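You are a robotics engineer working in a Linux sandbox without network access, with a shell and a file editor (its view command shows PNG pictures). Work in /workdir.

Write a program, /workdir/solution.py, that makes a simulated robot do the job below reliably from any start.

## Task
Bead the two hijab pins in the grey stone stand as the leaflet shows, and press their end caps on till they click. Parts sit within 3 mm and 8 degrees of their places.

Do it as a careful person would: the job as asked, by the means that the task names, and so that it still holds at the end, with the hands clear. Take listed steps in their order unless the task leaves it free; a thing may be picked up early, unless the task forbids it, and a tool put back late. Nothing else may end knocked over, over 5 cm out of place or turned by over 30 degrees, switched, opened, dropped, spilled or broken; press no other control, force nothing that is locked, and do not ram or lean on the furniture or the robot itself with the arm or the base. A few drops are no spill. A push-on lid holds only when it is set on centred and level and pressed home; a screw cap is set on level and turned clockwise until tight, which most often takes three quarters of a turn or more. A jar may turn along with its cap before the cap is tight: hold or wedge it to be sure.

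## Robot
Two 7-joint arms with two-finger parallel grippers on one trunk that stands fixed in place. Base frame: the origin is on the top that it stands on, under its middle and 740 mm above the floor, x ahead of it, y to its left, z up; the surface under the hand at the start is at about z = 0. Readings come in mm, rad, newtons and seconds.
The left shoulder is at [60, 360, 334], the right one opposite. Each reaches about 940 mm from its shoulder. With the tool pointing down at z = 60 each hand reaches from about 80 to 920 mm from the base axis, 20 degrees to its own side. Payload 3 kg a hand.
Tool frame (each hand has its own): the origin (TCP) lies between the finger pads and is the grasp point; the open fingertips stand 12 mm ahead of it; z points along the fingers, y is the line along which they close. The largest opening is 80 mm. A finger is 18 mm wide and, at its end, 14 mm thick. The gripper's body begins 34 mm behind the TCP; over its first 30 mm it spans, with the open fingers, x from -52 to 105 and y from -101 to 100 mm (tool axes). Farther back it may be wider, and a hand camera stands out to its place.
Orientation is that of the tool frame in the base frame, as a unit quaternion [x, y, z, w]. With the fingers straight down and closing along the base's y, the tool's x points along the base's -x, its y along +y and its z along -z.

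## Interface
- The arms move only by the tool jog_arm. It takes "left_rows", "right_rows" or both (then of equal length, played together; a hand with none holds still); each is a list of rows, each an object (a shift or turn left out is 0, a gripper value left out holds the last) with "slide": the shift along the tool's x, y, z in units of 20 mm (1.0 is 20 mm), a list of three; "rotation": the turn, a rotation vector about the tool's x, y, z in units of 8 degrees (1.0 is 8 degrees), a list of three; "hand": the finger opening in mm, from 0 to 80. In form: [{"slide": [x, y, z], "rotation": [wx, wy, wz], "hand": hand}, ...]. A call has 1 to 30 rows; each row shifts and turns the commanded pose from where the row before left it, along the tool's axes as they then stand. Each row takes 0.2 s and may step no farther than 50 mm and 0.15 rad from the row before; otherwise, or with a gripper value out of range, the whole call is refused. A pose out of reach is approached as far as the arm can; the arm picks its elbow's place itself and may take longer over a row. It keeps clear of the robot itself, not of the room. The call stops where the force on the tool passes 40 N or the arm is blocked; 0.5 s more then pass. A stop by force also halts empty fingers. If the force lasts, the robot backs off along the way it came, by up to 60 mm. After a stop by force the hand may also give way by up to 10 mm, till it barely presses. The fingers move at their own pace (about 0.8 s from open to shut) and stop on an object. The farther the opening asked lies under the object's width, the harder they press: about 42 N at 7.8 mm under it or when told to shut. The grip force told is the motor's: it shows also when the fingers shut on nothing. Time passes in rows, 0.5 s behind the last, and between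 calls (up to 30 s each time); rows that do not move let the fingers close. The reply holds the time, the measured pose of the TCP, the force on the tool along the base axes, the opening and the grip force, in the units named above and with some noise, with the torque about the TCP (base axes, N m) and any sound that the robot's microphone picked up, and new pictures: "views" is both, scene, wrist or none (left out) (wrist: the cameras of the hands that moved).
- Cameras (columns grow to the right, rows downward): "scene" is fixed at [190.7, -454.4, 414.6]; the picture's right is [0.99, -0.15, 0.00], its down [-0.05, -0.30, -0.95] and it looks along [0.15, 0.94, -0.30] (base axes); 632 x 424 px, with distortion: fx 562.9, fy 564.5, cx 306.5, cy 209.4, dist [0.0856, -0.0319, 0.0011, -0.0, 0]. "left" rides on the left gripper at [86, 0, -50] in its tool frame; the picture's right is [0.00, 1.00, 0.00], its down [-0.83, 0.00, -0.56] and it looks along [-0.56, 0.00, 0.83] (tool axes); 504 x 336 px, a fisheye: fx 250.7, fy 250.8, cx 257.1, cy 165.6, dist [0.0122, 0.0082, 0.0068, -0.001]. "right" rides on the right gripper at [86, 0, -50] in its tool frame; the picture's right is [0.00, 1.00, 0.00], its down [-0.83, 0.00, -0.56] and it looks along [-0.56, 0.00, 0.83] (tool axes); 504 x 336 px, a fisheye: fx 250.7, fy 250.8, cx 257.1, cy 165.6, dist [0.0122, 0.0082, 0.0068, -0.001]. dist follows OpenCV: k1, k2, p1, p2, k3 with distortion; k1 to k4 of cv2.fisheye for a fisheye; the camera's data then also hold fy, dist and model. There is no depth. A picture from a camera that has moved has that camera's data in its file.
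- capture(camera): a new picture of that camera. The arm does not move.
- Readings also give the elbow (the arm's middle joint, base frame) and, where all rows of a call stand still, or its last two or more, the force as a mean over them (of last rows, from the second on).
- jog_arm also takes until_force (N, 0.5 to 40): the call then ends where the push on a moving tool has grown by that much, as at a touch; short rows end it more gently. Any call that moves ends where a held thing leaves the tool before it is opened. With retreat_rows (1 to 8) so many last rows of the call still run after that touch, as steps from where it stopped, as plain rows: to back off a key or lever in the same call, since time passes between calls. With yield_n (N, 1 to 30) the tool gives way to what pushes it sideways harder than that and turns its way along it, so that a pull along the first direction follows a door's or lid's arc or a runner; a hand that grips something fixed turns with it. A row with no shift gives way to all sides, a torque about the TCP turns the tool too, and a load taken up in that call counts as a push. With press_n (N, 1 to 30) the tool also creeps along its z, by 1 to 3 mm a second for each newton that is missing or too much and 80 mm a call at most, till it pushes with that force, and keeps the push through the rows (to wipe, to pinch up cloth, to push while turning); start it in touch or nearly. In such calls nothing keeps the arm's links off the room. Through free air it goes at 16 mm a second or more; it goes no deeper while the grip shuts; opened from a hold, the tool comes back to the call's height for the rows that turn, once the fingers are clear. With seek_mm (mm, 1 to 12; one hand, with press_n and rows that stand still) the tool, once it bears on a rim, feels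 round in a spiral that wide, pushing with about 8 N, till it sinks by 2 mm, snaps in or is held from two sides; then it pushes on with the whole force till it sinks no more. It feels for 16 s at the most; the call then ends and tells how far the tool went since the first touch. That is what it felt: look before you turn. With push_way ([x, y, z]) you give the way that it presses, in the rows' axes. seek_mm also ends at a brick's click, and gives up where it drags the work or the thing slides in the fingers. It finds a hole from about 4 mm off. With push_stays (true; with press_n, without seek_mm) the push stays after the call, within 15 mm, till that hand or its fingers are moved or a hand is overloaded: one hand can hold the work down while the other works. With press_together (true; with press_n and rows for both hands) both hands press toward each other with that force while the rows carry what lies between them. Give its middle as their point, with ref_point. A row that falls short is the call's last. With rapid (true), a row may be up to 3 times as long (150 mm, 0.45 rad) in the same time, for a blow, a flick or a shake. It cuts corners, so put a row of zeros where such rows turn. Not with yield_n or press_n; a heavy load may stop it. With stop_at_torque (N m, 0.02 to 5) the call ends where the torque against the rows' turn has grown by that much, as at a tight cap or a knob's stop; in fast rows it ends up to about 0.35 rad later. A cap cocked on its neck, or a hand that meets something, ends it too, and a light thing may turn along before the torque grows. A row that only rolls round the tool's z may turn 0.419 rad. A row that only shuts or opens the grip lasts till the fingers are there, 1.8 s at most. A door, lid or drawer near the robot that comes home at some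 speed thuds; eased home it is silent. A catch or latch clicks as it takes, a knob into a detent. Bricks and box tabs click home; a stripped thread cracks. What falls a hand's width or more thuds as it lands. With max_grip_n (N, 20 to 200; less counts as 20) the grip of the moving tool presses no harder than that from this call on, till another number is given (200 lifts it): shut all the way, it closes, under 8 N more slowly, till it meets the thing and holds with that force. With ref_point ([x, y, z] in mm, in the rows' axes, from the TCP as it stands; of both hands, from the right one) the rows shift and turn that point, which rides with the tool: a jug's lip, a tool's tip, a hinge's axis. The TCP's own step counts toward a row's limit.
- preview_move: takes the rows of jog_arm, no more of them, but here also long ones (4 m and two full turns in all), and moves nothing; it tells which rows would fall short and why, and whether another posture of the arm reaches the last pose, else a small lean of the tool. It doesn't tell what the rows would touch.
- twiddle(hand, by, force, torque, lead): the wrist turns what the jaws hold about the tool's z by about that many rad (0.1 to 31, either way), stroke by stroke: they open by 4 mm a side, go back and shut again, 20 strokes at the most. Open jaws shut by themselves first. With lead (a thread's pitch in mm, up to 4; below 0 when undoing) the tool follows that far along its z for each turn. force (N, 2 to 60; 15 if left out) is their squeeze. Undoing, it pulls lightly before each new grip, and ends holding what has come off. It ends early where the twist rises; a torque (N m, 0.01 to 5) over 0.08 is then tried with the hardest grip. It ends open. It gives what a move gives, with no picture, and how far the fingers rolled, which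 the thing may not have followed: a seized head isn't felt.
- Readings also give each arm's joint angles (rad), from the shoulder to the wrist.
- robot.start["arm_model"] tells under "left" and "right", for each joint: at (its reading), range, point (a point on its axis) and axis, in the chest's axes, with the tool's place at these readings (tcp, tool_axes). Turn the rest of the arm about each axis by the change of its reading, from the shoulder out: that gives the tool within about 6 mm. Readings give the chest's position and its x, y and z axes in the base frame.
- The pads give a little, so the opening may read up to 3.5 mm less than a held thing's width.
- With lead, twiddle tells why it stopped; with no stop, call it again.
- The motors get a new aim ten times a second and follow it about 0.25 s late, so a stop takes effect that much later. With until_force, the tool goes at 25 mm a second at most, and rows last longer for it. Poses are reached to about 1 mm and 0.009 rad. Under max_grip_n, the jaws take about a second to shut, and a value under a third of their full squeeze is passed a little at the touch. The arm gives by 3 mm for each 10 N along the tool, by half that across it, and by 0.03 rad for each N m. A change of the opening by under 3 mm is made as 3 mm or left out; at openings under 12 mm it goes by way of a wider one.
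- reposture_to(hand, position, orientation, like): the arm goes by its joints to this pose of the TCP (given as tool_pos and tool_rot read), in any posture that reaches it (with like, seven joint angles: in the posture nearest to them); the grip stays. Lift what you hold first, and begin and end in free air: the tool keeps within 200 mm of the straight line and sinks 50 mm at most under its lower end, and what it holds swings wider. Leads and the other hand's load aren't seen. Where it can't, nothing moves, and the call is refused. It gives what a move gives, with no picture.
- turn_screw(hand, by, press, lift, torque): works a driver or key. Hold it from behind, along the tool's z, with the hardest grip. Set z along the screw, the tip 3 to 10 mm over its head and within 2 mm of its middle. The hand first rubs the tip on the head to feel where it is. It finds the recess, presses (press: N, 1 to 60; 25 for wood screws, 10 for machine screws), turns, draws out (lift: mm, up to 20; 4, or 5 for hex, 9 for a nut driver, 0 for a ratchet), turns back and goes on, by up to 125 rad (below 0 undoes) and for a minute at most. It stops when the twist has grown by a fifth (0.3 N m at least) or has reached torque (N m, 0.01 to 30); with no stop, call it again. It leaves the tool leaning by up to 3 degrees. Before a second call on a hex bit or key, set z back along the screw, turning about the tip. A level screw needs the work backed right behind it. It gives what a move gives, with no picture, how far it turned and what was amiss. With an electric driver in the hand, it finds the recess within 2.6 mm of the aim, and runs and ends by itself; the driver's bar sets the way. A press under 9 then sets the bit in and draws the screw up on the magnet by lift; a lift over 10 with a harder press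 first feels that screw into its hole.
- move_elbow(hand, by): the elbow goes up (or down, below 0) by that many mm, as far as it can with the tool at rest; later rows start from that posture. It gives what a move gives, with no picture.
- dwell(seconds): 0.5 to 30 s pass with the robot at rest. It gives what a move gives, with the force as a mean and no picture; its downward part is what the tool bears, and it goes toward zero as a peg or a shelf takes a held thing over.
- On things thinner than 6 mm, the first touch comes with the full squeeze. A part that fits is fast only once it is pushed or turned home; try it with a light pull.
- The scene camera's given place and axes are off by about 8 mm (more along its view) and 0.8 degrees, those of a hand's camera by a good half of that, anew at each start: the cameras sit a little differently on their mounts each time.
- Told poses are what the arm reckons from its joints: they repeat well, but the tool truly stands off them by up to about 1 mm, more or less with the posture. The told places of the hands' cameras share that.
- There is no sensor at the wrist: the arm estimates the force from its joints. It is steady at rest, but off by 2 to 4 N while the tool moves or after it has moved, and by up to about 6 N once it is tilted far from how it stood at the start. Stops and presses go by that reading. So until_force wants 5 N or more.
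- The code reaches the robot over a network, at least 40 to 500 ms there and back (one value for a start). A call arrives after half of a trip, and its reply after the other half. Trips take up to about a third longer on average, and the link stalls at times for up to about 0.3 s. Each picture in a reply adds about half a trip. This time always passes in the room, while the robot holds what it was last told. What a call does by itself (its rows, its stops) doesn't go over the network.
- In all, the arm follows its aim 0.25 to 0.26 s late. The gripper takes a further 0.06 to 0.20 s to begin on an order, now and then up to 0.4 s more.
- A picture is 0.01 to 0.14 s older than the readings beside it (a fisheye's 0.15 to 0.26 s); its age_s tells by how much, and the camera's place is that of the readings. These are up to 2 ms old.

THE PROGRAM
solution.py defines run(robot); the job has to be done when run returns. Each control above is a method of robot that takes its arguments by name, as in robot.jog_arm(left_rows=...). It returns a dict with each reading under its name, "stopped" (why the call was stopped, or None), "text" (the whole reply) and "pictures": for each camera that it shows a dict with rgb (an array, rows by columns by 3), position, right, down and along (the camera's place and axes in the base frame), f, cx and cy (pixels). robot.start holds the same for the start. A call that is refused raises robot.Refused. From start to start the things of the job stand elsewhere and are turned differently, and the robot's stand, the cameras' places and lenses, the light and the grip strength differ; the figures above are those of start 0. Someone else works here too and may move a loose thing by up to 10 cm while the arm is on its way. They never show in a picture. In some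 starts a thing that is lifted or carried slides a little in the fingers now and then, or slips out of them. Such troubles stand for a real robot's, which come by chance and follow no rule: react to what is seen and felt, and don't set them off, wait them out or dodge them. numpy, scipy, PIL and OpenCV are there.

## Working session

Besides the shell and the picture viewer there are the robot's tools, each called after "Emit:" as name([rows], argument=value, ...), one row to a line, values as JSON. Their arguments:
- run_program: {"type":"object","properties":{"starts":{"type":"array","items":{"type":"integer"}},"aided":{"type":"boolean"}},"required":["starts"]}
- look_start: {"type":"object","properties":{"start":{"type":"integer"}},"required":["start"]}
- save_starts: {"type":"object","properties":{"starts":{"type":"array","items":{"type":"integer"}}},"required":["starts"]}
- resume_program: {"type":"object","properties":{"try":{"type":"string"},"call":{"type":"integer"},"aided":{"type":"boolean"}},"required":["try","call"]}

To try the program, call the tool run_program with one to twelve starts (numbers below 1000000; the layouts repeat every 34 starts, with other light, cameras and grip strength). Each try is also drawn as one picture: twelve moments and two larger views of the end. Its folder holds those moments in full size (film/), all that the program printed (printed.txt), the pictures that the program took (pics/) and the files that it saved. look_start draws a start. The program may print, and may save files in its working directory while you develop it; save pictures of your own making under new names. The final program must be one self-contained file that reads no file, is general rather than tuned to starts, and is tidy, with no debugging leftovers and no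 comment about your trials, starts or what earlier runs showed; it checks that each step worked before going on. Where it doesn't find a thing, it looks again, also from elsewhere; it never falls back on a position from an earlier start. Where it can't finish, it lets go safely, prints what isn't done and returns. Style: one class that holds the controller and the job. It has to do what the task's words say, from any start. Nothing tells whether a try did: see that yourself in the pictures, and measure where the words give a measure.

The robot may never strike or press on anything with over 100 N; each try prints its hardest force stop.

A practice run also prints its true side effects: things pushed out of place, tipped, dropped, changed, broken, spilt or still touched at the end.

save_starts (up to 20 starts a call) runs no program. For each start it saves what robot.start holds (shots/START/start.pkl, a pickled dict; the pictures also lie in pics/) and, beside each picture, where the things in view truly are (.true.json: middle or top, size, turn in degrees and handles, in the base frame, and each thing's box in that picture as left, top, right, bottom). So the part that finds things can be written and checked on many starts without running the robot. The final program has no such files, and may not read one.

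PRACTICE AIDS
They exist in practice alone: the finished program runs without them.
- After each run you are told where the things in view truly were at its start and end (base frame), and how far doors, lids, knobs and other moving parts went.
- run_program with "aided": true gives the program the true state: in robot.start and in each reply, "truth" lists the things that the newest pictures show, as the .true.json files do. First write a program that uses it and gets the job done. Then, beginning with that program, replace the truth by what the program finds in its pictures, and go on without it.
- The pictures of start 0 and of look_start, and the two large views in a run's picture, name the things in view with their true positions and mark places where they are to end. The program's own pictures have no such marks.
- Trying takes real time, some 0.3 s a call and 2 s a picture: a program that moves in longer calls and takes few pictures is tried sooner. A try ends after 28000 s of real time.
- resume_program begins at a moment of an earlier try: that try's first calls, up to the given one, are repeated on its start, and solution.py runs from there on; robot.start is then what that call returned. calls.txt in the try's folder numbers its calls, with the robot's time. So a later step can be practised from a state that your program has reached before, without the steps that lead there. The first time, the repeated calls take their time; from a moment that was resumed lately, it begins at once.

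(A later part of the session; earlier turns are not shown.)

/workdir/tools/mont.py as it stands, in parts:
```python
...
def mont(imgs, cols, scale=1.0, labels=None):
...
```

```bash
cd /workdir; ls; ls tools runs; cat tools/base.py tools/kin.py
```

```text
out
pics
runs
shots
solution.py
start0
tools
runs:
002_start1
004_start1
005_start3
006_start1
007_start1
008_start14
009_start1
009_start33
010_start102
010_start104
010_start105
010_start106
010_start107
010_start108
010_start109
010_start110
010_start111
010_start112
010_start113
010_start114
011_start115
011_start116
011_start117
011_start118
011_start119
011_start120
011_start121
011_start122
011_start123
011_start124
012_start125
012_start126
012_start127
012_start128
012_start129
012_start130
012_start131
012_start132
012_start133
012_start134

tools:
base.py
cam.py
e1.py
e2.py
e3.py
e4.py
e5.py
e6.py
kin.py
links.py
mont.py
truth.py
import numpy as np, cv2, pickle, time
from scipy.spatial.transform import Rotation as Rot
np.set_printoptions(precision=2, suppress=True, linewidth=160)
DOWN = np.array([[-1.,0,0],[0,1,0],[0,0,-1]])
def rz(d): return Rot.from_euler('z', d, degrees=True).as_matrix()
def ry(d): return Rot.from_euler('y', d, degrees=True).as_matrix()
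def rx(d): return Rot.from_euler('x', d, degrees=True).as_matrix()
class X:
    def __init__(s, robot):
        s.r = robot; s.last = robot.start; s.n = 0; s.log = []
        s.truth = robot.start.get('truth')
    def pose(s, h):
        return np.array(s.last[h+'_tool_pos'], float), Rot.from_quat(s.last[h+'_tool_rot']).as_matrix()
    def rows(s, h, p1, R1, step=45., astep=0.14, hand=None, frm=None):
        p0, R0 = frm or s.pose(h)
        rv = Rot.from_matrix(R0.T @ R1).as_rotvec()
        n = int(max(1, np.ceil(np.linalg.norm(p1-p0)/step), np.ceil(np.linalg.norm(rv)/astep)))
        out = []
        for i in range(n):
            R = R0 @ Rot.from_rotvec(rv*i/n).as_matrix()
            row = {'slide': list(map(float, R.T @ (p1-p0)/n/20)), 'rotation': list(map(float, np.degrees(rv/n)/8))}
            if hand is not None: row['hand'] = float(hand)
            out.append(row)
        return out
    def go(s, h, p, R=None, hand=None, step=45., settle=0, **kw):
        if R is None: R = s.pose(h)[1]
        p = np.array(p, float)
        rows = s.rows(h, p, R, step=step, hand=hand) + [{}]*settle
        while rows:
            s.last = s.r.jog_arm(**{h+'_rows': rows[:30]}, **kw); rows = rows[30:]
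        q, Q = s.pose(h)
        print('go', h, p, 'err', q-p, 'rot', np.degrees(Rot.from_matrix(Q@R.T).as_rotvec()), 'F', s.last[h+'_wrist_force'], 'gap', s.last[h+'_finger_gap'], s.last[h+'_grasp_force'], 't', s.last['time_s'], s.last['stopped'] or '')
        return s.last
    def jog(s, h, rows, **kw):
        s.last = s.r.jog_arm(**{h+'_rows': rows}, **kw); return s.last
    def snap(s, cam, tag=''):
        rep = s.r.capture(camera=cam)
        pic = rep['pictures'][cam]
        s.log.append(dict(tag=tag, cam=cam, pic=pic, truth=rep.get('truth'), read={k: v for k, v in s.last.items() if k not in ('pictures',)}))
        return rep
    def save(s):
        pickle.dump(s.log, open('log.pkl', 'wb'))
class Y(X):
    "tracks the commanded pose"
    def __init__(s, robot):
        super().__init__(robot); s.cmd={h:s.pose(h) for h in ('left','right')}
    def go(s,h,p,R=None,hand=None,step=45.,settle=0,quiet=False,**kw):
        if R is None: R=s.cmd[h][1]
        p=np.array(p,float)
        rows=s.rows(h,p,R,step=step,hand=hand,frm=s.cmd[h])+[{}]*settle
        while rows:
            s.last=s.r.jog_arm(**{h+'_rows':rows[:30]},**kw); rows=rows[30:]
            if s.last['stopped']: break
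        q,Q=s.pose(h)
        s.cmd[h]=(q,Q) if s.last['stopped'] or 'out of reach' in s.last['text'] else (p,R)
        extra=[l for l in s.last['text'].split('\n') if not l.startswith(('left_','right_','chest','time_s')) and 'allow a turn' not in l]
        if not quiet: print('go',h[0],p,'err',q-p,'rot',np.degrees(Rot.from_matrix(Q@R.T).as_rotvec()),'F',s.last[h+'_wrist_force'],'gap',s.last[h+'_finger_gap'],s.last[h+'_grasp_force'],'t',s.last['time_s'],*extra)
        return s.last
    def by(s,h,d,**kw): return s.go(h,s.cmd[h][0]+d,**kw)
    def grip(s,h,w,**kw): return s.go(h,s.cmd[h][0],hand=w,**kw)
    def repo(s,h,p,R):
        p=np.array(p,float);Q=ik(h,p,R);like=Q[np.argmin(np.abs(Q[:,2])+np.abs(Q[:,4]))]
        try:
            s.last=s.r.reposture_to(hand=h,position=list(map(float,p)),orientation=list(map(float,Rot.from_matrix(R).as_quat())),like=list(map(float,like)))
            print('repo',h,s.pose(h)[0]-p,like,s.last[h+'_joint angles'],s.last['time_s'],s.last['stopped']); s.cmd[h]=(p,R)
        except s.r.Refused as e: print('refused',e)
import numpy as np
LO=np.array([-2.862,-1.728,-2.862,0.105,-2.862,-0.576,-3.648]);HI=np.array([2.862,1.728,2.862,3.037,2.862,3.124,2.077])
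def _Rz(a):
    a=np.asarray(a,float);c,s=np.cos(a),np.sin(a);o=np.zeros(a.shape+(3,3));o[...,0,0]=c;o[...,0,1]=-s;o[...,1,0]=s;o[...,1,1]=c;o[...,2,2]=1;return o
def _Ry(a):
    a=np.asarray(a,float);c,s=np.cos(a),np.sin(a);o=np.zeros(a.shape+(3,3));o[...,0,0]=c;o[...,0,2]=s;o[...,2,0]=-s;o[...,2,2]=c;o[...,1,1]=1;return o
SH={'left':np.array([60,360,334.]),'right':np.array([60,-360,334.])}
SG={'left':np.array([-1,1,-1,1,-1,1,-1.]),'right':np.ones(7)}
def fk(h,q):
    q=np.asarray(q)*SG[h]
    R1=_Rz(q[...,0]);R3=R1@_Ry(q[...,1])@_Rz(q[...,2]);E=SH[h]+R3@[82.5,0,316];R4=R3@_Ry(q[...,3]);W=E+R4@[-82.5,0,384]
    R5=R4@_Rz(q[...,4]);R6=R5@_Ry(q[...,5]);return W+R6@[-88,0,207.],R6@_Rz(q[...,6]),dict(R1=R1,R3=R3,E=E,R4=R4,W=W,R5=R5,R6=R6)
def ik(h,p,R,q7=None):
    if q7 is None:q7=np.linspace(LO[6],HI[6],120)
    t7=q7*SG[h][6]
    R6=R@_Rz(-t7);d=p-R6@[-88,0,207.]-SH[h];L=np.linalg.norm(d,axis=-1)
    a,b=np.hypot(82.5,316),np.hypot(82.5,384)
    with np.errstate(invalid='ignore'):
        q4=np.arccos((L*L-a*a-b*b)/(2*a*b))+np.arctan2(82.5,316)+np.arctan2(82.5,384)
        v=_Ry(-q4)@[82.5,0,316]+[-82.5,0,384]
        d6=np.einsum('nij,ni->nj',R6,d)
        out=[]
        for s6 in(1,-1):
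            q6=np.arctan2(-d6[:,0],d6[:,2])+s6*np.arccos(v[:,2]/np.hypot(d6[:,0],d6[:,2]))
            q6=(q6+1.5)%(2*np.pi)-1.5
            R5=R6@_Ry(-q6);d5=np.einsum('nij,ni->nj',R5,d)
            q5=np.arctan2(-d5[:,1]/v[:,0],d5[:,0]/v[:,0])
            R3=R5@_Rz(-q5)@_Ry(-q4)
            for s in(1,-1):
                q2=s*np.arccos(R3[:,2,2]);q1=np.arctan2(s*R3[:,1,2],s*R3[:,0,2]);q3=np.arctan2(s*R3[:,2,1],-s*R3[:,2,0])
                out.append(np.stack([q1,q2,q3,q4,q5,q6,t7],-1)*SG[h])
        Q=np.concatenate(out)
        return Q[np.all((Q>=LO)&(Q<=HI),1)]
def toolR(head,tilt):
    "head: direction (deg) from the TCP to the camera; tilt: camera side raised (deg)"
    return _Rz(np.radians(head+180))@_Ry(np.radians(tilt))@np.diag([-1.,1,-1])
```

```bash
cd /workdir; cat tools/links.py tools/cam.py tools/mont.py tools/truth.py tools/e6.py
```

```text
import numpy as np
from kin import *
def chain(a,b,n): return np.linspace(a,b,n)
LINKS=dict(
 base=np.r_[chain([0,0,-334,76],[0,0,-190,58],7),chain([0,0,-150,57],[0,0,-40,57],4),chain([-50,0,-300,80],[-80,0,-300,70],2)],
 R1=np.r_[chain([0,-72,0,57],[0,72,0,57],5),[[0,-35,-60,57]]],
 R3=np.r_[chain([0,0,80,60],[0,0,230,58],5),[[40,25,275,58]],chain([82.5,-55,316,56],[82.5,55,316,56],4)],
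 R4=np.r_[[[-40,-25,45,58]],chain([-82.5,0,100,58],[-82.5,0,170,58],3)],
 R5=np.r_[chain([0,35,-175,45],[0,78,-110,32],3),[[0,88,-65,32],[0,88,-30,38]],chain([0,-5,0,48],[0,82,0,48],4)],
 R6=np.r_[[[-45,0,0,46]],chain([-88,0,-40,44],[-88,0,65,46],4)])
def spheres(h,q):
    p,R,f=fk(h,q);out=[]
    for k,o in(('base',SH[h]),('R1',SH[h]),('R3',SH[h]),('R4',f['E']),('R5',f['W']),('R6',f['W'])):
        M=f.get(k,np.eye(3));L=LINKS[k];out.append(np.c_[o+L[:,:3]@M.T,L[:,3]])
    return np.concatenate(out)
import numpy as np, cv2
def axes(p): return np.array([p['right'],p['down'],p['along']])
def project(p,X):
    X=np.asarray(X,float);c=(X-p['position'])@axes(p).T
    if p['model']=='fisheye':
        r=np.hypot(c[...,0],c[...,1])+1e-9;t=np.arctan2(r,c[...,2]);k=p['dist'];t2=t*t
        s=t*(1+t2*(k[0]+t2*(k[1]+t2*(k[2]+t2*k[3]))))/r
        return np.stack([p['cx']+p['f']*c[...,0]*s,p['cy']+p['fy']*c[...,1]*s],-1)
    x,y=c[...,0]/c[...,2],c[...,1]/c[...,2];r2=x*x+y*y;k=p['dist'];s=1+r2*(k[0]+r2*(k[1]+r2*k[4]))
    return np.stack([p['cx']+p['f']*(x*s+2*k[2]*x*y+k[3]*(r2+2*x*x)),p['cy']+p['fy']*(y*s+k[2]*(r2+2*y*y)+2*k[3]*x*y)],-1)
def ray(p,uv):
    uv=np.asarray(uv,float);x=(uv[...,0]-p['cx'])/p['f'];y=(uv[...,1]-p['cy'])/p['fy'];d=np.hypot(x,y)+1e-9;k=p['dist'];t=d.copy()
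    for _ in range(8): t2=t*t;t=d/(1+t2*(k[0]+t2*(k[1]+t2*(k[2]+t2*k[3]))))
    return np.stack([x/d*np.sin(t),y/d*np.sin(t),np.cos(t)],-1)@axes(p)
def onplane(p,uv,z):
    r=ray(p,uv);return p['position']+r*((z-p['position'][2])/r[...,2])[...,None]
def plane(p,o,u,v,ur,vr,res):
    U,V=np.meshgrid(np.arange(*ur,res*np.sign(ur[1]-ur[0])),np.arange(*vr,res*np.sign(vr[1]-vr[0])))
    m=project(p,np.array(o)+U[...,None]*np.array(u)+V[...,None]*np.array(v)).astype(np.float32)
    return cv2.remap(p['rgb'],m[...,0],m[...,1],cv2.INTER_CUBIC)
import sys, numpy as np, cv2
def mont(imgs, cols, scale=1.0, labels=None):
    ims=[cv2.resize(i,None,fx=scale,fy=scale,interpolation=cv2.INTER_CUBIC if scale>1 else cv2.INTER_AREA) for i in imgs]
    h=max(i.shape[0] for i in ims); w=max(i.shape[1] for i in ims)
    rows=(len(ims)+cols-1)//cols
    o=np.zeros((rows*h,cols*w,3),np.uint8)
    for k,i in enumerate(ims):
        r,c=divmod(k,cols); o[r*h:r*h+i.shape[0],c*w:c*w+i.shape[1]]=i
        if labels: cv2.putText(o,str(labels[k]),(c*w+4,r*h+16),0,0.55,(0,255,255),2)
    return o
if __name__=='__main__':
    out,cols,scale=sys.argv[1],int(sys.argv[2]),float(sys.argv[3])
    fs=sys.argv[4:]
    cv2.imwrite(out,mont([cv2.imread(f) for f in fs],cols,scale,[f.split('/')[-3][:12]+' '+f.split('/')[-1][:-4] if f.count('/')>1 else f for f in fs]))
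import json,pickle,numpy as np
def things(s):
    T={}
    for ss in (s,s+34,s+68):
      for c in ('scene','left','right'):
        try: J=json.load(open(f'/workdir/shots/{ss}/pics/000_{c}.true.json'))
        except FileNotFoundError: continue
        for t in J['things']:
            if ss==s or t['name'] in('bead','end cap','pin stand','hijab pin','leaflet','bead board','wooden block'):
                T[(t['name'],tuple(t['centre']))]=t
    return list(T.values())
def run(robot):
    x = Y(robot)
    for c in ('left','right','scene'): x.log.append(dict(tag='start',cam=c,pic=robot.start['pictures'][c],truth=robot.start.get('truth'),read={k:v for k,v in robot.start.items() if k!='pictures'}))
    def view(h,p,hd,t=30,repo=False):
        if repo: x.repo(h,p,toolR(hd,t))
        else: x.go(h,p,toolR(hd,t),settle=1,quiet=True)
        if 'reach' in x.last['text'] or x.last['stopped']: print(x.last['text'])
        x.snap(h)
    x.go('right',[330,-170,360],toolR(215,25),quiet=True)
    for p,hd in [((290,400,240),195),((440,410,230),215),((550,370,240),165),((540,170,240),190),((390,190,230),135),((230,170,230),150)]:
        view('left',p,hd)
    x.repo('left',[330,385,520],toolR(185,20))
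    for p,hd in [((300,40,230),215),((470,30,230),265),((450,220,230),200),((260,230,230),255)]:
        view('right',p,hd)
    x.save()
```

```bash
cd /workdir; cat > /tmp/a.py <<'E'
import sys; sys.path.insert(0,'tools')
import pickle,cv2,numpy as np
from mont import mont
L=pickle.load(open('runs/010_start102/log.pkl','rb'))
print([ (l['cam'],l['tag']) for l in L])
for t in L[4]['truth']: print(t)
cv2.imwrite('out/m.png',mont([l['pic']['rgb'][...,::-1] for l in L if l['cam']!='scene'],3,1.0))
E
python3 /tmp/a.py
```

```text
[('left', 'start'), ('right', 'start'), ('scene', 'start'), ('left', ''), ('left', ''), ('left', ''), ('left', ''), ('left', ''), ('left', ''), ('right', ''), ('right', ''), ('right', ''), ('right', '')]
{'name': 'pin stand', 'centre': [347.0, 565.0, 26.0], 'size': [110.0, 55.0, 52.0], 'yaw': -4.0, 'tilt': 0, 'foot_top_z': [0.0, 52.0]}
{'name': 'hijab pin', 'centre': [233.0, 190.0, 55.0], 'size': [12.0, 11.0, 104.0], 'yaw': -65.0, 'tilt': 0, 'foot_top_z': [3.0, 107.0]}
{'name': 'bead', 'centre': [541.0, 291.0, 5.0], 'size': [15.0, 15.0, 10.0], 'yaw': 4.0, 'tilt': 0, 'foot_top_z': [0.0, 10.0]}
{'name': 'bead', 'centre': [546.0, 408.0, 5.0], 'size': [15.0, 15.0, 10.0], 'yaw': -148.0, 'tilt': 0, 'foot_top_z': [0.0, 10.0]}
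{'name': 'bead', 'centre': [399.0, 415.0, 10.0], 'size': [15.0, 15.0, 10.0], 'yaw': -40.0, 'tilt': 0, 'foot_top_z': [5.0, 15.0]}
{'name': 'bead', 'centre': [561.0, 345.0, 5.0], 'size': [15.0, 15.0, 10.0], 'yaw': -156.0, 'tilt': 0, 'foot_top_z': [0.0, 10.0]}
{'name': 'hijab pin', 'centre': [276.0, 210.0, 50.0], 'size': [12.0, 11.0, 94.0], 'yaw': -65.0, 'tilt': 0, 'foot_top_z': [3.0, 97.0]}
{'name': 'bead', 'centre': [545.0, 480.0, 5.0], 'size': [15.0, 15.0, 10.0], 'yaw': -164.0, 'tilt': 0, 'foot_top_z': [0.0, 10.0]}
{'name': 'bead', 'centre': [484.0, 326.0, 10.0], 'size': [15.0, 15.0, 10.0], 'yaw': 94.0, 'tilt': 0, 'foot_top_z': [5.0, 15.0]}
{'name': 'bead', 'centre': [359.0, 336.0, 8.0], 'size': [15.0, 15.0, 10.0], 'yaw': -108.0, 'tilt': 41, 'foot_top_z': [-2.0, 19.0]}
{'name': 'end cap', 'centre': [193.0, 514.0, 7.0], 'size': [13.0, 13.0, 14.0], 'yaw': 74.0, 'tilt': 0, 'foot_top_z': [0.0, 14.0]}
{'name': 'end cap', 'centre': [307.0, 371.0, 7.0], 'size': [13.0, 13.0, 14.0], 'yaw': 167.0, 'tilt': 0, 'foot_top_z': [0.0, 14.0]}
{'name': 'bead board', 'centre': [422.0, 339.0, 3.0], 'size': [220.0, 115.0, 5.0], 'yaw': -77.0, 'tilt': 0, 'foot_top_z': [0.0, 5.0]}
{'name': 'leaflet', 'centre': [695.0, 339.0, 133.0], 'size': [420.0, 193.0, 265.0], 'yaw': -90.0, 'tilt': 0, 'foot_top_z': [0.0, 265.0]}
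{'name': 'bamboo organiser', 'centre': [336.0, -220.0, 32.0], 'size': [268.0, 206.0, 64.0], 'yaw': -90.0, 'tilt': 0, 'foot_top_z': [0.0, 64.0]}
{'name': 'rolled hijab', 'centre': [357.0, -30.0, 46.0], 'size': [48.0, 48.0, 92.0], 'yaw': -23.0, 'tilt': 0, 'foot_top_z': [0.0, 92.0]}
```

View /workdir/out/m.png

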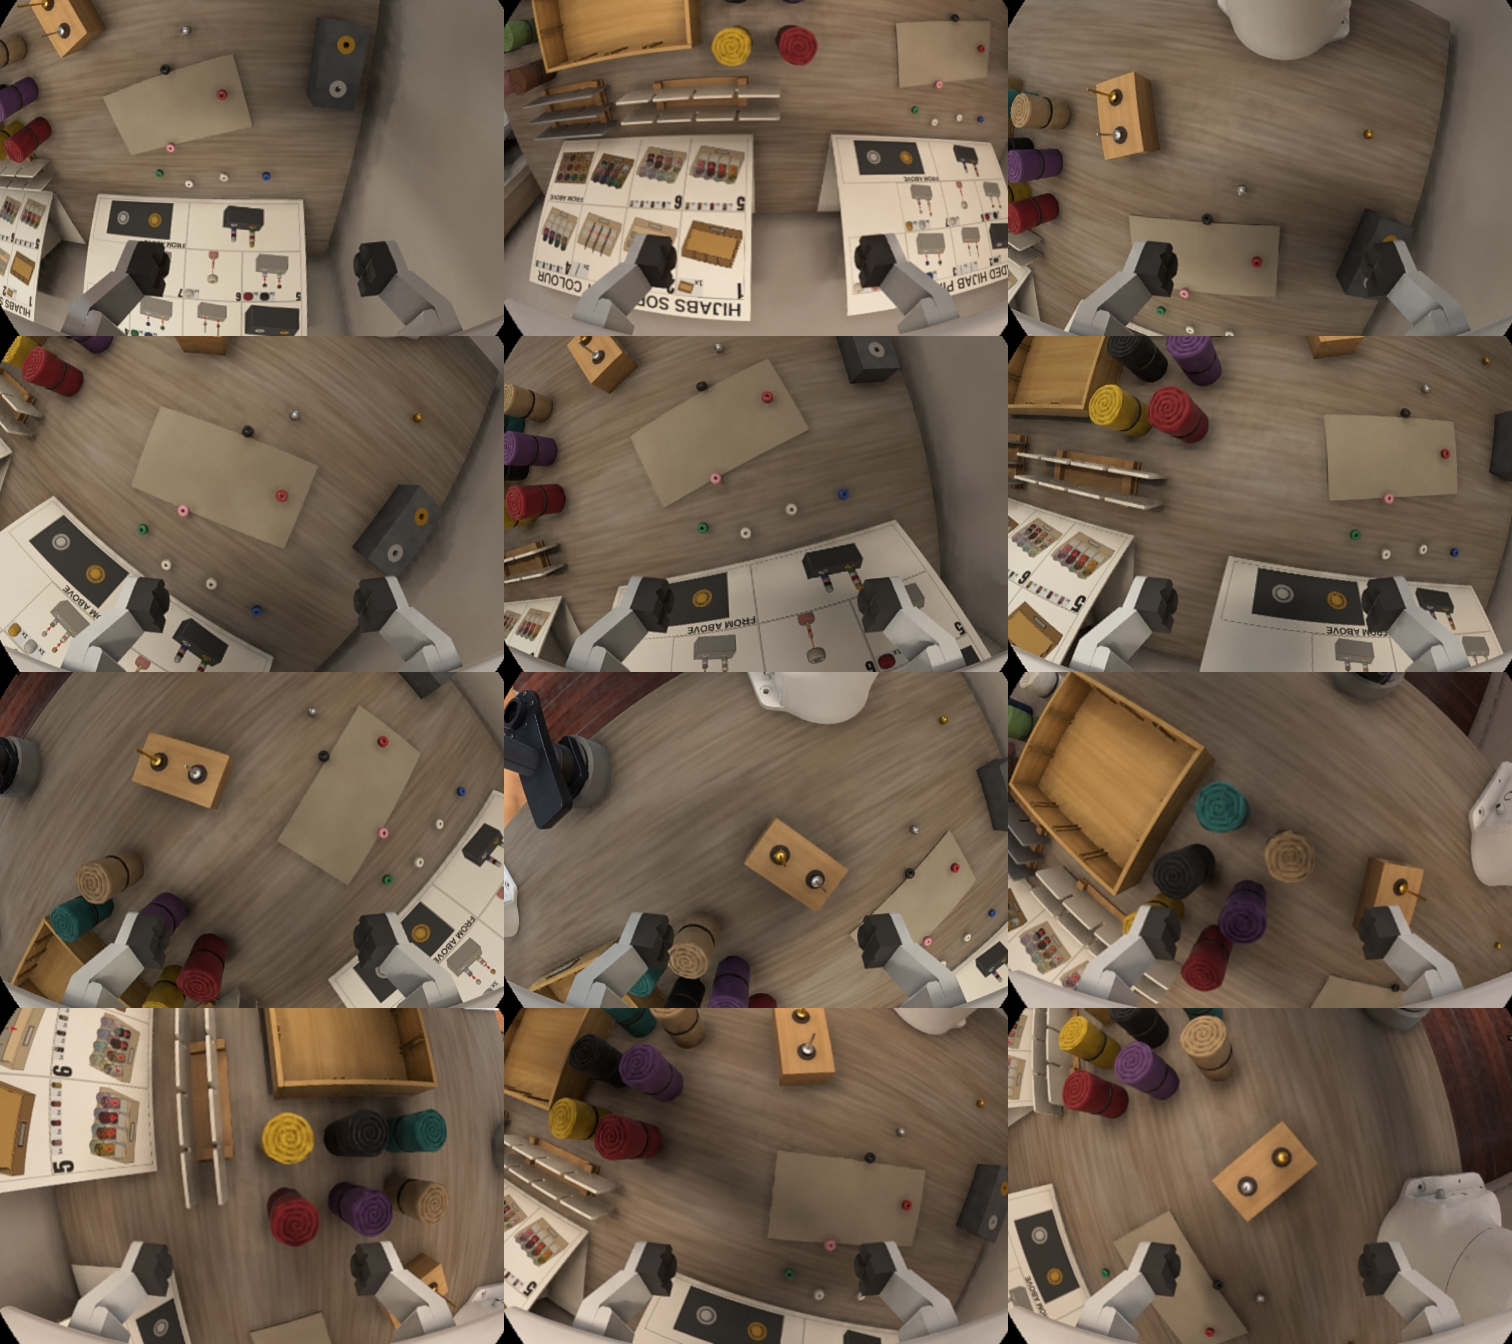

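```bash
cd /workdir; cat > /tmp/a.py <<'E'
import sys; sys.path.insert(0,'tools')
import pickle,cv2,numpy as np
from mont import mont
ims=[];lab=[]
for r in ('006_start1','007_start1'):
    L=pickle.load(open(f'runs/{r}/log.pkl','rb'))
    for i,l in enumerate(L):
        print(r,i,l['cam'],l['tag'],np.round(l['read'][l['cam']+'_tool_pos']) if l['cam']!='scene' else '')
        if l['cam']!='scene': ims.append(l['pic']['rgb'][110:320,175:335,::-1]);lab.append(f'{r[2]}.{i}')
cv2.imwrite('out/m.png',mont(ims[:24],8,1.25,lab))
E
python3 /tmp/a.py; cat tools/e5.py
```

```text
006_start1 0 right  [260.  94. 130.]
006_start1 1 right  [260.  94.  86.]
006_start1 2 right  [260.  94.  85.]
006_start1 3 right  [260.  93. 155.]
006_start1 4 right  [249. 265. 154.]
006_start1 5 right  [249. 266. 138.]
006_start1 6 right  [249. 265.  87.]
006_start1 7 right  [249. 264. 147.]
006_start1 8 right  [387. 206.  45.]
006_start1 9 right  [387. 206.  27.]
006_start1 10 right  [387. 206.  27.]
006_start1 11 right  [387. 206. 153.]
006_start1 12 right  [249. 266. 144.]
006_start1 13 right  [249. 266. 128.]
006_start1 14 right  [249. 267.  84.]
006_start1 15 right  [250. 266. 154.]
007_start1 0 right  [347. 352.  30.]
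007_start1 1 right  [348. 352.  16.]
007_start1 2 right  [348. 351. 146.]
007_start1 3 right  [249. 263. 124.]
007_start1 4 right  [247. 264. 124.]
007_start1 5 right  [244. 263. 124.]
007_start1 6 right  [247. 260. 124.]
007_start1 7 right  [249. 263. 124.]
007_start1 8 right  [246. 266. 124.]
007_start1 9 right  [243. 263. 124.]
007_start1 10 right  [247. 262. 152.]
007_start1 11 right  [340. 432.  42.]
007_start1 12 right  [342. 436.  33.]
007_start1 13 right  [343. 436. 162.]
007_start1 14 right  [248. 261. 145.]
007_start1 15 right  [248. 261. 120.]
007_start1 16 right  [248. 261. 120.]
007_start1 17 right  [248. 261. 120.]
007_start1 18 right  [248. 261. 119.]
007_start1 19 right  [248. 261. 119.]
007_start1 20 right  [248. 262. 119.]
007_start1 21 right  [248. 262. 158.]
def campose(c, target):
    a=np.array(target,float)-c; a/=np.linalg.norm(a)
    r=np.cross(a,(0,0,1)); r/=np.linalg.norm(r); d=np.cross(a,r)
    r,d=-r,-d
    C=np.array([[0,1,0],[-.828,0,-.561],[-.561,0,.828]]).T
    R=np.c_[r,d,a]@C.T
    return np.array(c)-R@[86,0,-50], R
def run(robot):
    x = Y(robot); J=[]
    def rec(h,kind): J.append((h,kind,x.cmd[h],x.last[h+'_joint angles']))
    rec('left','s');rec('right','s')
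    x.go('right',[330,-130,330],DOWN);rec('right','j')
    for p,hd,t in [((300,390,260),190,30),((480,380,260),215,30),((470,220,260),150,30),((300,220,260),160,30),((420,100,260),175,30),((200,120,260),110,30),((400,300,160),200,20)]:
        x.go('left',p,toolR(hd,t));rec('left','j')
    for p,hd,t in [((400,300,160),170,20),((420,280,160),170,20),((300,330,130),170,35),((300,330,140),170,35),((300,390,450),190,30)]:
        x.repo('left',p,toolR(hd,t));rec('left','r')
    x.snap('scene')
    for c,t in [((300,100,160),(60,360,60)),((120,60,170),(60,360,100)),((300,0,300),(-60,0,200)),((280,30,450),(250,380,550))]:
        p,R=campose(np.array(c,float),t); x.repo('right',p,R); x.snap('right')
    x.repo('right',[300,200,200],toolR(70,25));rec('right','r'); x.snap('scene');x.snap('left')
    for p,hd,t in [((420,150,260),55,30),((300,0,260),100,30),((200,200,200),30,30),((330,330,150),80,20)]:
        x.go('right',p,toolR(hd,t));rec('right','j')
    x.log.append(J)
    x.save()
```

View /workdir/out/m.png

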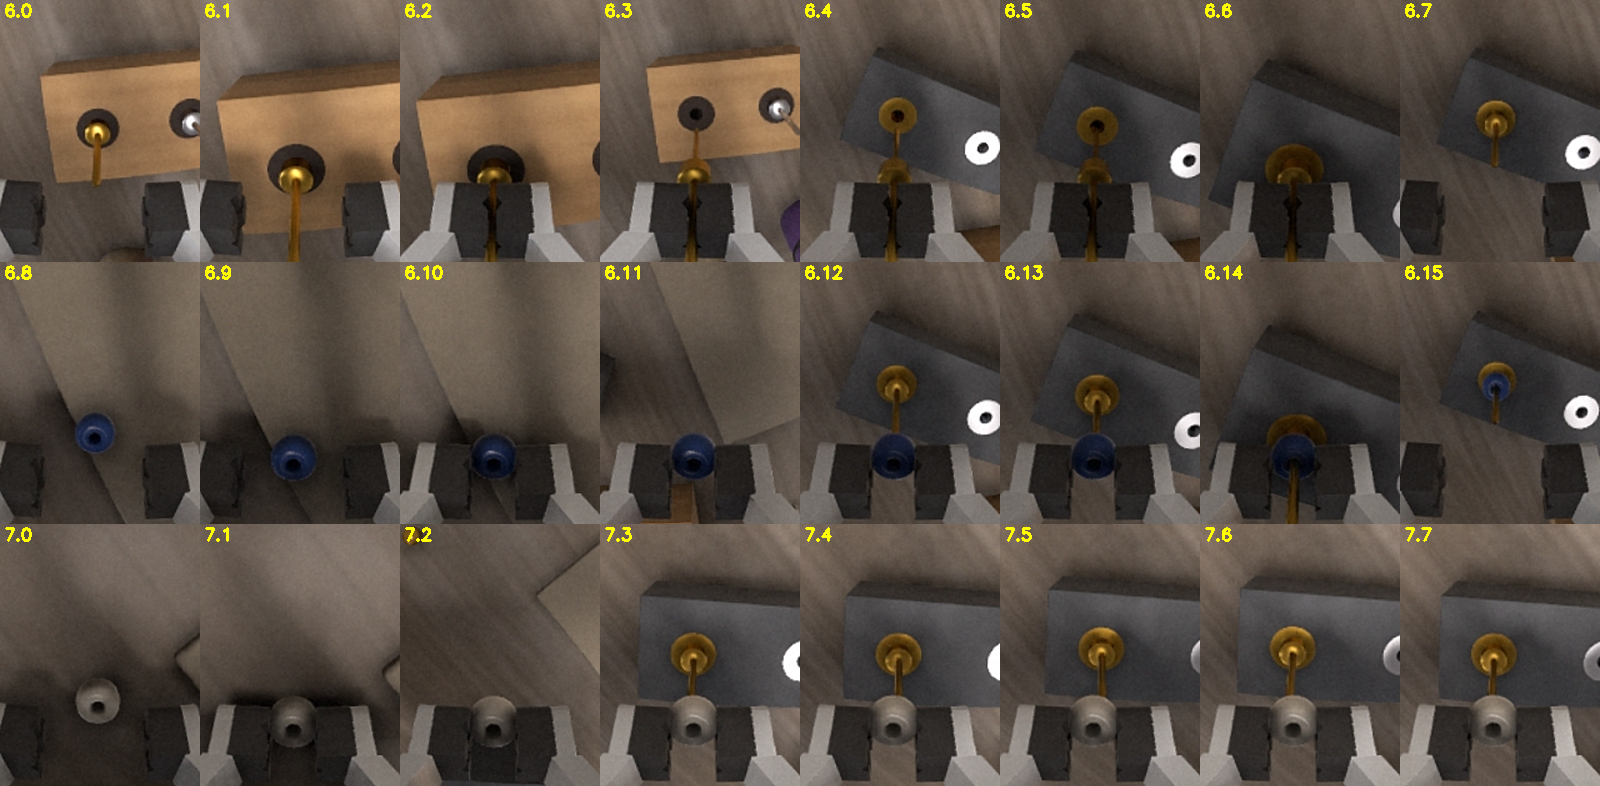

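```bash
cd /workdir; cut -c1-210 runs/007_start1/printed.txt | tail -42; tail -25 runs/007_start1/calls.txt | cut -c1-150; cat tools/e4.py
```

```text
offset [-2.5  0.   0. ]
go r [244.33 263.01 105.7 ] err [-0.03  0.09 18.7 ] rot [0. 0. 0.] F [0.7, 1.5, 1.4] gap 13.3 31.2 t 56.2 stopped in row 4 (right hand): the force on the tool changed by as much as was asked; the commanded pose
    [('pin stand', [269.0, 246.0, 26.0], 0), ('hijab pin', [249.0, 265.0, 57.0], 0), ('bead', [247.0, 266.0, 114.0], 1)]
offset [ 0.  -2.5  0. ]
go r [246.83 260.51 105.7 ] err [ 0.37 -0.31 18.7 ] rot [0. 0. 0.] F [-0.6, 1.6, 2.1] gap 13.3 30.9 t 60.0 stopped in row 4 (right hand): the force on the tool changed by as much as was asked; the commanded pos
    [('pin stand', [269.0, 246.0, 26.0], 0), ('hijab pin', [249.0, 265.0, 57.0], 0), ('bead', [250.0, 263.0, 114.0], 1)]
offset [2.5 0.  0. ]
go r [249.33 263.01 105.7 ] err [-0.43  0.09 18.5 ] rot [0. 0. 0.] F [-0.9, 2.0, 2.1] gap 13.3 31.0 t 63.6 stopped in row 4 (right hand): the force on the tool changed by as much as was asked; the commanded pos
    [('pin stand', [269.0, 246.0, 26.0], 0), ('hijab pin', [249.0, 265.0, 57.0], 0), ('bead', [252.0, 266.0, 114.0], 1)]
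offset [0.  3.2 0. ]
go r [246.83 266.21 105.7 ] err [-0.43  0.09 18.6 ] rot [0. 0. 0.] F [1.6, 1.0, 2.9] gap 13.3 30.9 t 67.4 stopped in row 4 (right hand): the force on the tool changed by as much as was asked; the commanded pose
    [('pin stand', [269.0, 246.0, 26.0], 0), ('hijab pin', [249.0, 265.0, 57.0], 0), ('bead', [249.0, 269.0, 114.0], 1)]
offset [-4.  0.  0.]
go r [242.83 263.01 105.7 ] err [ 0.57  0.39 18.6 ] rot [0. 0. 0.] F [1.1, -0.5, 2.2] gap 13.3 31.5 t 71.1 stopped in row 4 (right hand): the force on the tool changed by as much as was asked; the commanded pos
    [('pin stand', [269.0, 246.0, 26.0], 0), ('hijab pin', [249.0, 265.0, 57.0], 0), ('bead', [246.0, 266.0, 114.0], 1)]
go r [246.83 263.01 128.7 ] err [-0.13 -0.81 -0.3 ] rot [0. 0. 0.] F [1.4, 0.7, 0.8] gap 13.3 30.9 t 73.3
go r [246.83 263.01  70.7 ] err [-0.33 -0.01  5.9 ] rot [0. 0. 0.] F [0.2, -0.9, 1.5] gap 13.3 31.1 t 76.5 stopped in row 12 (right hand): the force on the tool changed by as much as was asked; the commanded po
go r [246.5 263.   76.6] err [ 0.6 -0.9 -0.2] rot [0. 0. 0.] F [0.5, -1.0, 0.6] gap 30.1 0.2 t 77.9
go r [246.5 263.  151.6] err [ 0.1 -1.1  0.4] rot [0.1  0.05 0.02] F [1.4, 1.6, 1.4] gap 30.1 0.1 t 79.0
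    [('pin stand', [269.0, 246.0, 26.0], 0), ('hijab pin', [249.0, 265.0, 57.0], 0), ('bead', [249.0, 266.0, 66.0], 0)]
go r [339.72 432.47 150.  ] err [ 0.58 -1.57  1.4 ] rot [-0.21  0.18 -0.11] F [1.4, 1.6, 3.2] gap 30.1 0.1 t 81.1
go r [339.72 432.47  40.  ] err [-0.02 -0.57  1.6 ] rot [ 0.17 -0.12 -0.18] F [1.4, 1.7, 1.6] gap 30.1 0.1 t 82.4
go r [339.72 432.47  10.  ] err [ 2.58  4.53 22.7 ] rot [ 1.17 -0.24 -0.41] F [0.4, 0.0, 0.9] gap 30.1 0.2 t 85.2 the right forearm leant on something, up to 46 N hardest press of base, trunk or arm so far: 45 
go r [342.3 437.   33.7] err [ 0.8 -0.4 -1. ] rot [0. 0. 0.] F [0.1, 0.3, 1.3] gap 30.1 0.0 t 86.1 the right forearm leant on something, up to 11 N hardest press of base, trunk or arm so far: 45 N stops so far:
go r [342.3 437.   33.7] err [ 0.2 -1.2 -1. ] rot [0. 0. 0.] F [0.7, 0.8, 1.1] gap 0.0 23.0 t 87.8 the right forearm leant on something, up to 5 N hardest press of base, trunk or arm so far: 45 N stops so far: 
go r [342.3 437.  163.7] err [ 0.5 -0.6 -2. ] rot [-0.25 -0.04 -0.03] F [-0.2, 0.6, 0.9] gap 0.0 22.8 t 89.5 hardest press of base, trunk or arm so far: 45 N stops so far: 1
go r [247.72 262.07 145.7 ] err [ 0.78 -1.37 -0.9 ] rot [-0.03 -0.15 -0.04] F [0.4, 1.8, 3.9] gap 0.0 22.8 t 91.5 hardest press of base, trunk or arm so far: 45 N stops so far: 1
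go r [247.72 262.07 117.7 ] err [-0.12 -0.97  1.8 ] rot [-0.22  0.12  0.01] F [0.6, 1.5, 3.4] gap 0.0 22.7 t 95.8 hardest press of base, trunk or arm so far: 45 N stops so far: 1 stopped in row 14 (right hand):
    [('pin stand', [269.0, 246.0, 26.0], 0), ('hijab pin', [249.0, 266.0, 57.0], 2)]
go r [247.72 262.07 117.7 ] err [-0.02 -0.87  1.8 ] rot [0. 0. 0.] F [0.5, 0.8, 3.1] gap 0.0 22.4 t 97.6 hardest press of base, trunk or arm so far: 45 N stops so far: 1 stopped in row 2 (right hand): the force
    [('pin stand', [269.0, 246.0, 26.0], 0), ('hijab pin', [249.0, 266.0, 57.0], 2)]
go r [247.72 262.07 117.7 ] err [-0.02 -0.67  1.9 ] rot [0. 0. 0.] F [0.2, 0.7, 2.5] gap 0.0 23.2 t 99.2 hardest press of base, trunk or arm so far: 45 N stops so far: 1 stopped in row 1 (right hand): the force
    [('pin stand', [269.0, 246.0, 26.0], 0), ('hijab pin', [249.0, 266.0, 57.0], 2)]
go r [247.72 262.07 117.7 ] err [-0.12 -0.67  1.7 ] rot [ 0.06 -0.09 -0.02] F [0.5, 0.6, 5.6] gap 0.0 22.8 t 100.7 hardest press of base, trunk or arm so far: 45 N stops so far: 1
    [('pin stand', [269.0, 246.0, 26.0], 0), ('hijab pin', [249.0, 266.0, 57.0], 2)]
go r [247.72 262.07 117.7 ] err [-0.12 -0.67  1.7 ] rot [ 0.06 -0.09 -0.02] F [0.5, 0.6, 5.7] gap 0.0 23.1 t 101.9 hardest press of base, trunk or arm so far: 45 N stops so far: 1
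    [('pin stand', [269.0, 246.0, 26.0], 0), ('hijab pin', [249.0, 266.0, 57.0], 2)]
go r [247.72 262.07 117.7 ] err [-0.22 -0.57  1.7 ] rot [ 0.06 -0.09 -0.02] F [0.4, 0.7, 5.6] gap 0.0 23.1 t 103.2 hardest press of base, trunk or arm so far: 45 N stops so far: 1
    [('pin stand', [269.0, 246.0, 26.0], 0), ('hijab pin', [249.0, 266.0, 57.0], 2)]
go r [247.72 262.07 117.7 ] err [-0.32 -0.77  1.7 ] rot [0. 0. 0.] F [0.7, 1.1, 1.3] gap 30.1 0.0 t 105.3 hardest press of base, trunk or arm so far: 45 N stops so far: 1
go r [247.72 262.07 157.7 ] err [ 0.18 -0.57 -0.1 ] rot [-0.11 -0.08  0.07] F [3.3, 1.8, -0.2] gap 30.1 0.0 t 106.2 hardest press of base, trunk or arm so far: 45 N stops so far: 1
    [('pin stand', [269.0, 246.0, 26.0], 0), ('hijab pin', [249.0, 266.0, 57.0], 0)]
72 82.4 s jog_arm
73 82.6 s capture
74 85.2 s jog_arm
75 86.1 s jog_arm
76 87.8 s jog_arm
77 88.0 s capture
78 89.5 s jog_arm
79 89.7 s capture
80 91.5 s jog_arm
81 91.8 s capture
82 95.8 s jog_arm
83 96.0 s capture
84 97.6 s jog_arm
85 97.8 s capture
86 99.2 s jog_arm
87 99.4 s capture
88 100.7 s jog_arm
89 100.9 s capture
90 101.9 s jog_arm
91 102.1 s capture
92 103.2 s jog_arm
93 103.4 s capture
94 105.3 s jog_arm
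95 106.2 s jog_arm
96 106.4 s capture
def tr(x,name):
    t=x.snap('right')['truth']
    print('   ',[(a['name'],a['centre'],a['tilt']) for a in t if a['name'] in name and np.hypot(a['centre'][0]-260,a['centre'][1]-255)<50])
def run(robot):
    x = Y(robot); h='right'
    R=toolR(50,25); tip=lambda R: R[:,2]*8
    B=np.array([351,354,5.]); o=-tip(R)*[1,1,0]
    x.go(h,[351,354,150]+o,R); x.go(h,[351,354,30]+o); x.snap(h)
    x.go(h,[351,354,10]+o,until_force=5,step=3)
    x.by(h,[0,0,1]); x.grip(h,0); x.snap(h)
    dz=x.pose(h)[0][2]
    x.by(h,[0,0,130]); x.snap(h)
    P=np.array([249,265.6,0])+o
    for d in ([1.5,0],[0,1.5],[-2.5,0],[0,-2.5],[2.5,0],[0,3.2],[-4,0]):
        d=np.array(d+[0.])
        x.go(h,P+d+[0,0,113+dz],quiet=True)
        print('offset',d)
        x.go(h,P+d+[0,0,90+dz],until_force=5,step=3)
        tr(x,('bead','hijab pin','pin stand'))
        x.go(h,x.cmd[h][0]*[1,1,0]+[0,0,113+dz],quiet=True)
    x.go(h,P+[0,0,113+dz]); x.go(h,P+[0,0,55+dz],until_force=5,step=5); x.grip(h,30); x.by(h,[0,0,75]); tr(x,('bead','hijab pin','pin stand'))
    R=toolR(70,28);o=-tip(R)*[1,1,0]
    x.go(h,[341,436,150]+o,R); x.go(h,[341,436,40]+o); x.snap(h)
    x.go(h,[341,436,10]+o,until_force=5,step=3)
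    x.by(h,[0,0,1]); x.grip(h,0); x.snap(h)
    dz=x.pose(h)[0][2]
    x.by(h,[0,0,130]); x.snap(h)
    P=np.array([249,265.6,0])+o
    x.go(h,P+[0,0,113+dz]); x.snap(h)
    for f in (5,5,5,5,5,5):
        x.go(h,P+[0,0,85+dz],until_force=f,step=2)
        tr(x,('end cap','hijab pin','pin stand'))
        if 'click' in x.last['text']: break
    x.grip(h,30); x.by(h,[0,0,40]); tr(x,('end cap','hijab pin','pin stand'))
    x.save()
```

```bash
cd /workdir; cat > /tmp/a.py <<'E'
import sys; sys.path.insert(0,'tools')
import pickle,cv2,numpy as np
from mont import mont
ims=[];lab=[]
L=pickle.load(open(f'runs/007_start1/log.pkl','rb'))
for i in (10,11,12,13,14,15,20,21):
    l=L[i];ims.append(l['pic']['rgb'][110:320,175:335,::-1]);lab.append(f'{i}')
cv2.imwrite('out/m.png',mont(ims[:24],8,1.25,lab))
E
python3 /tmp/a.py
```

```text
(no output)
```

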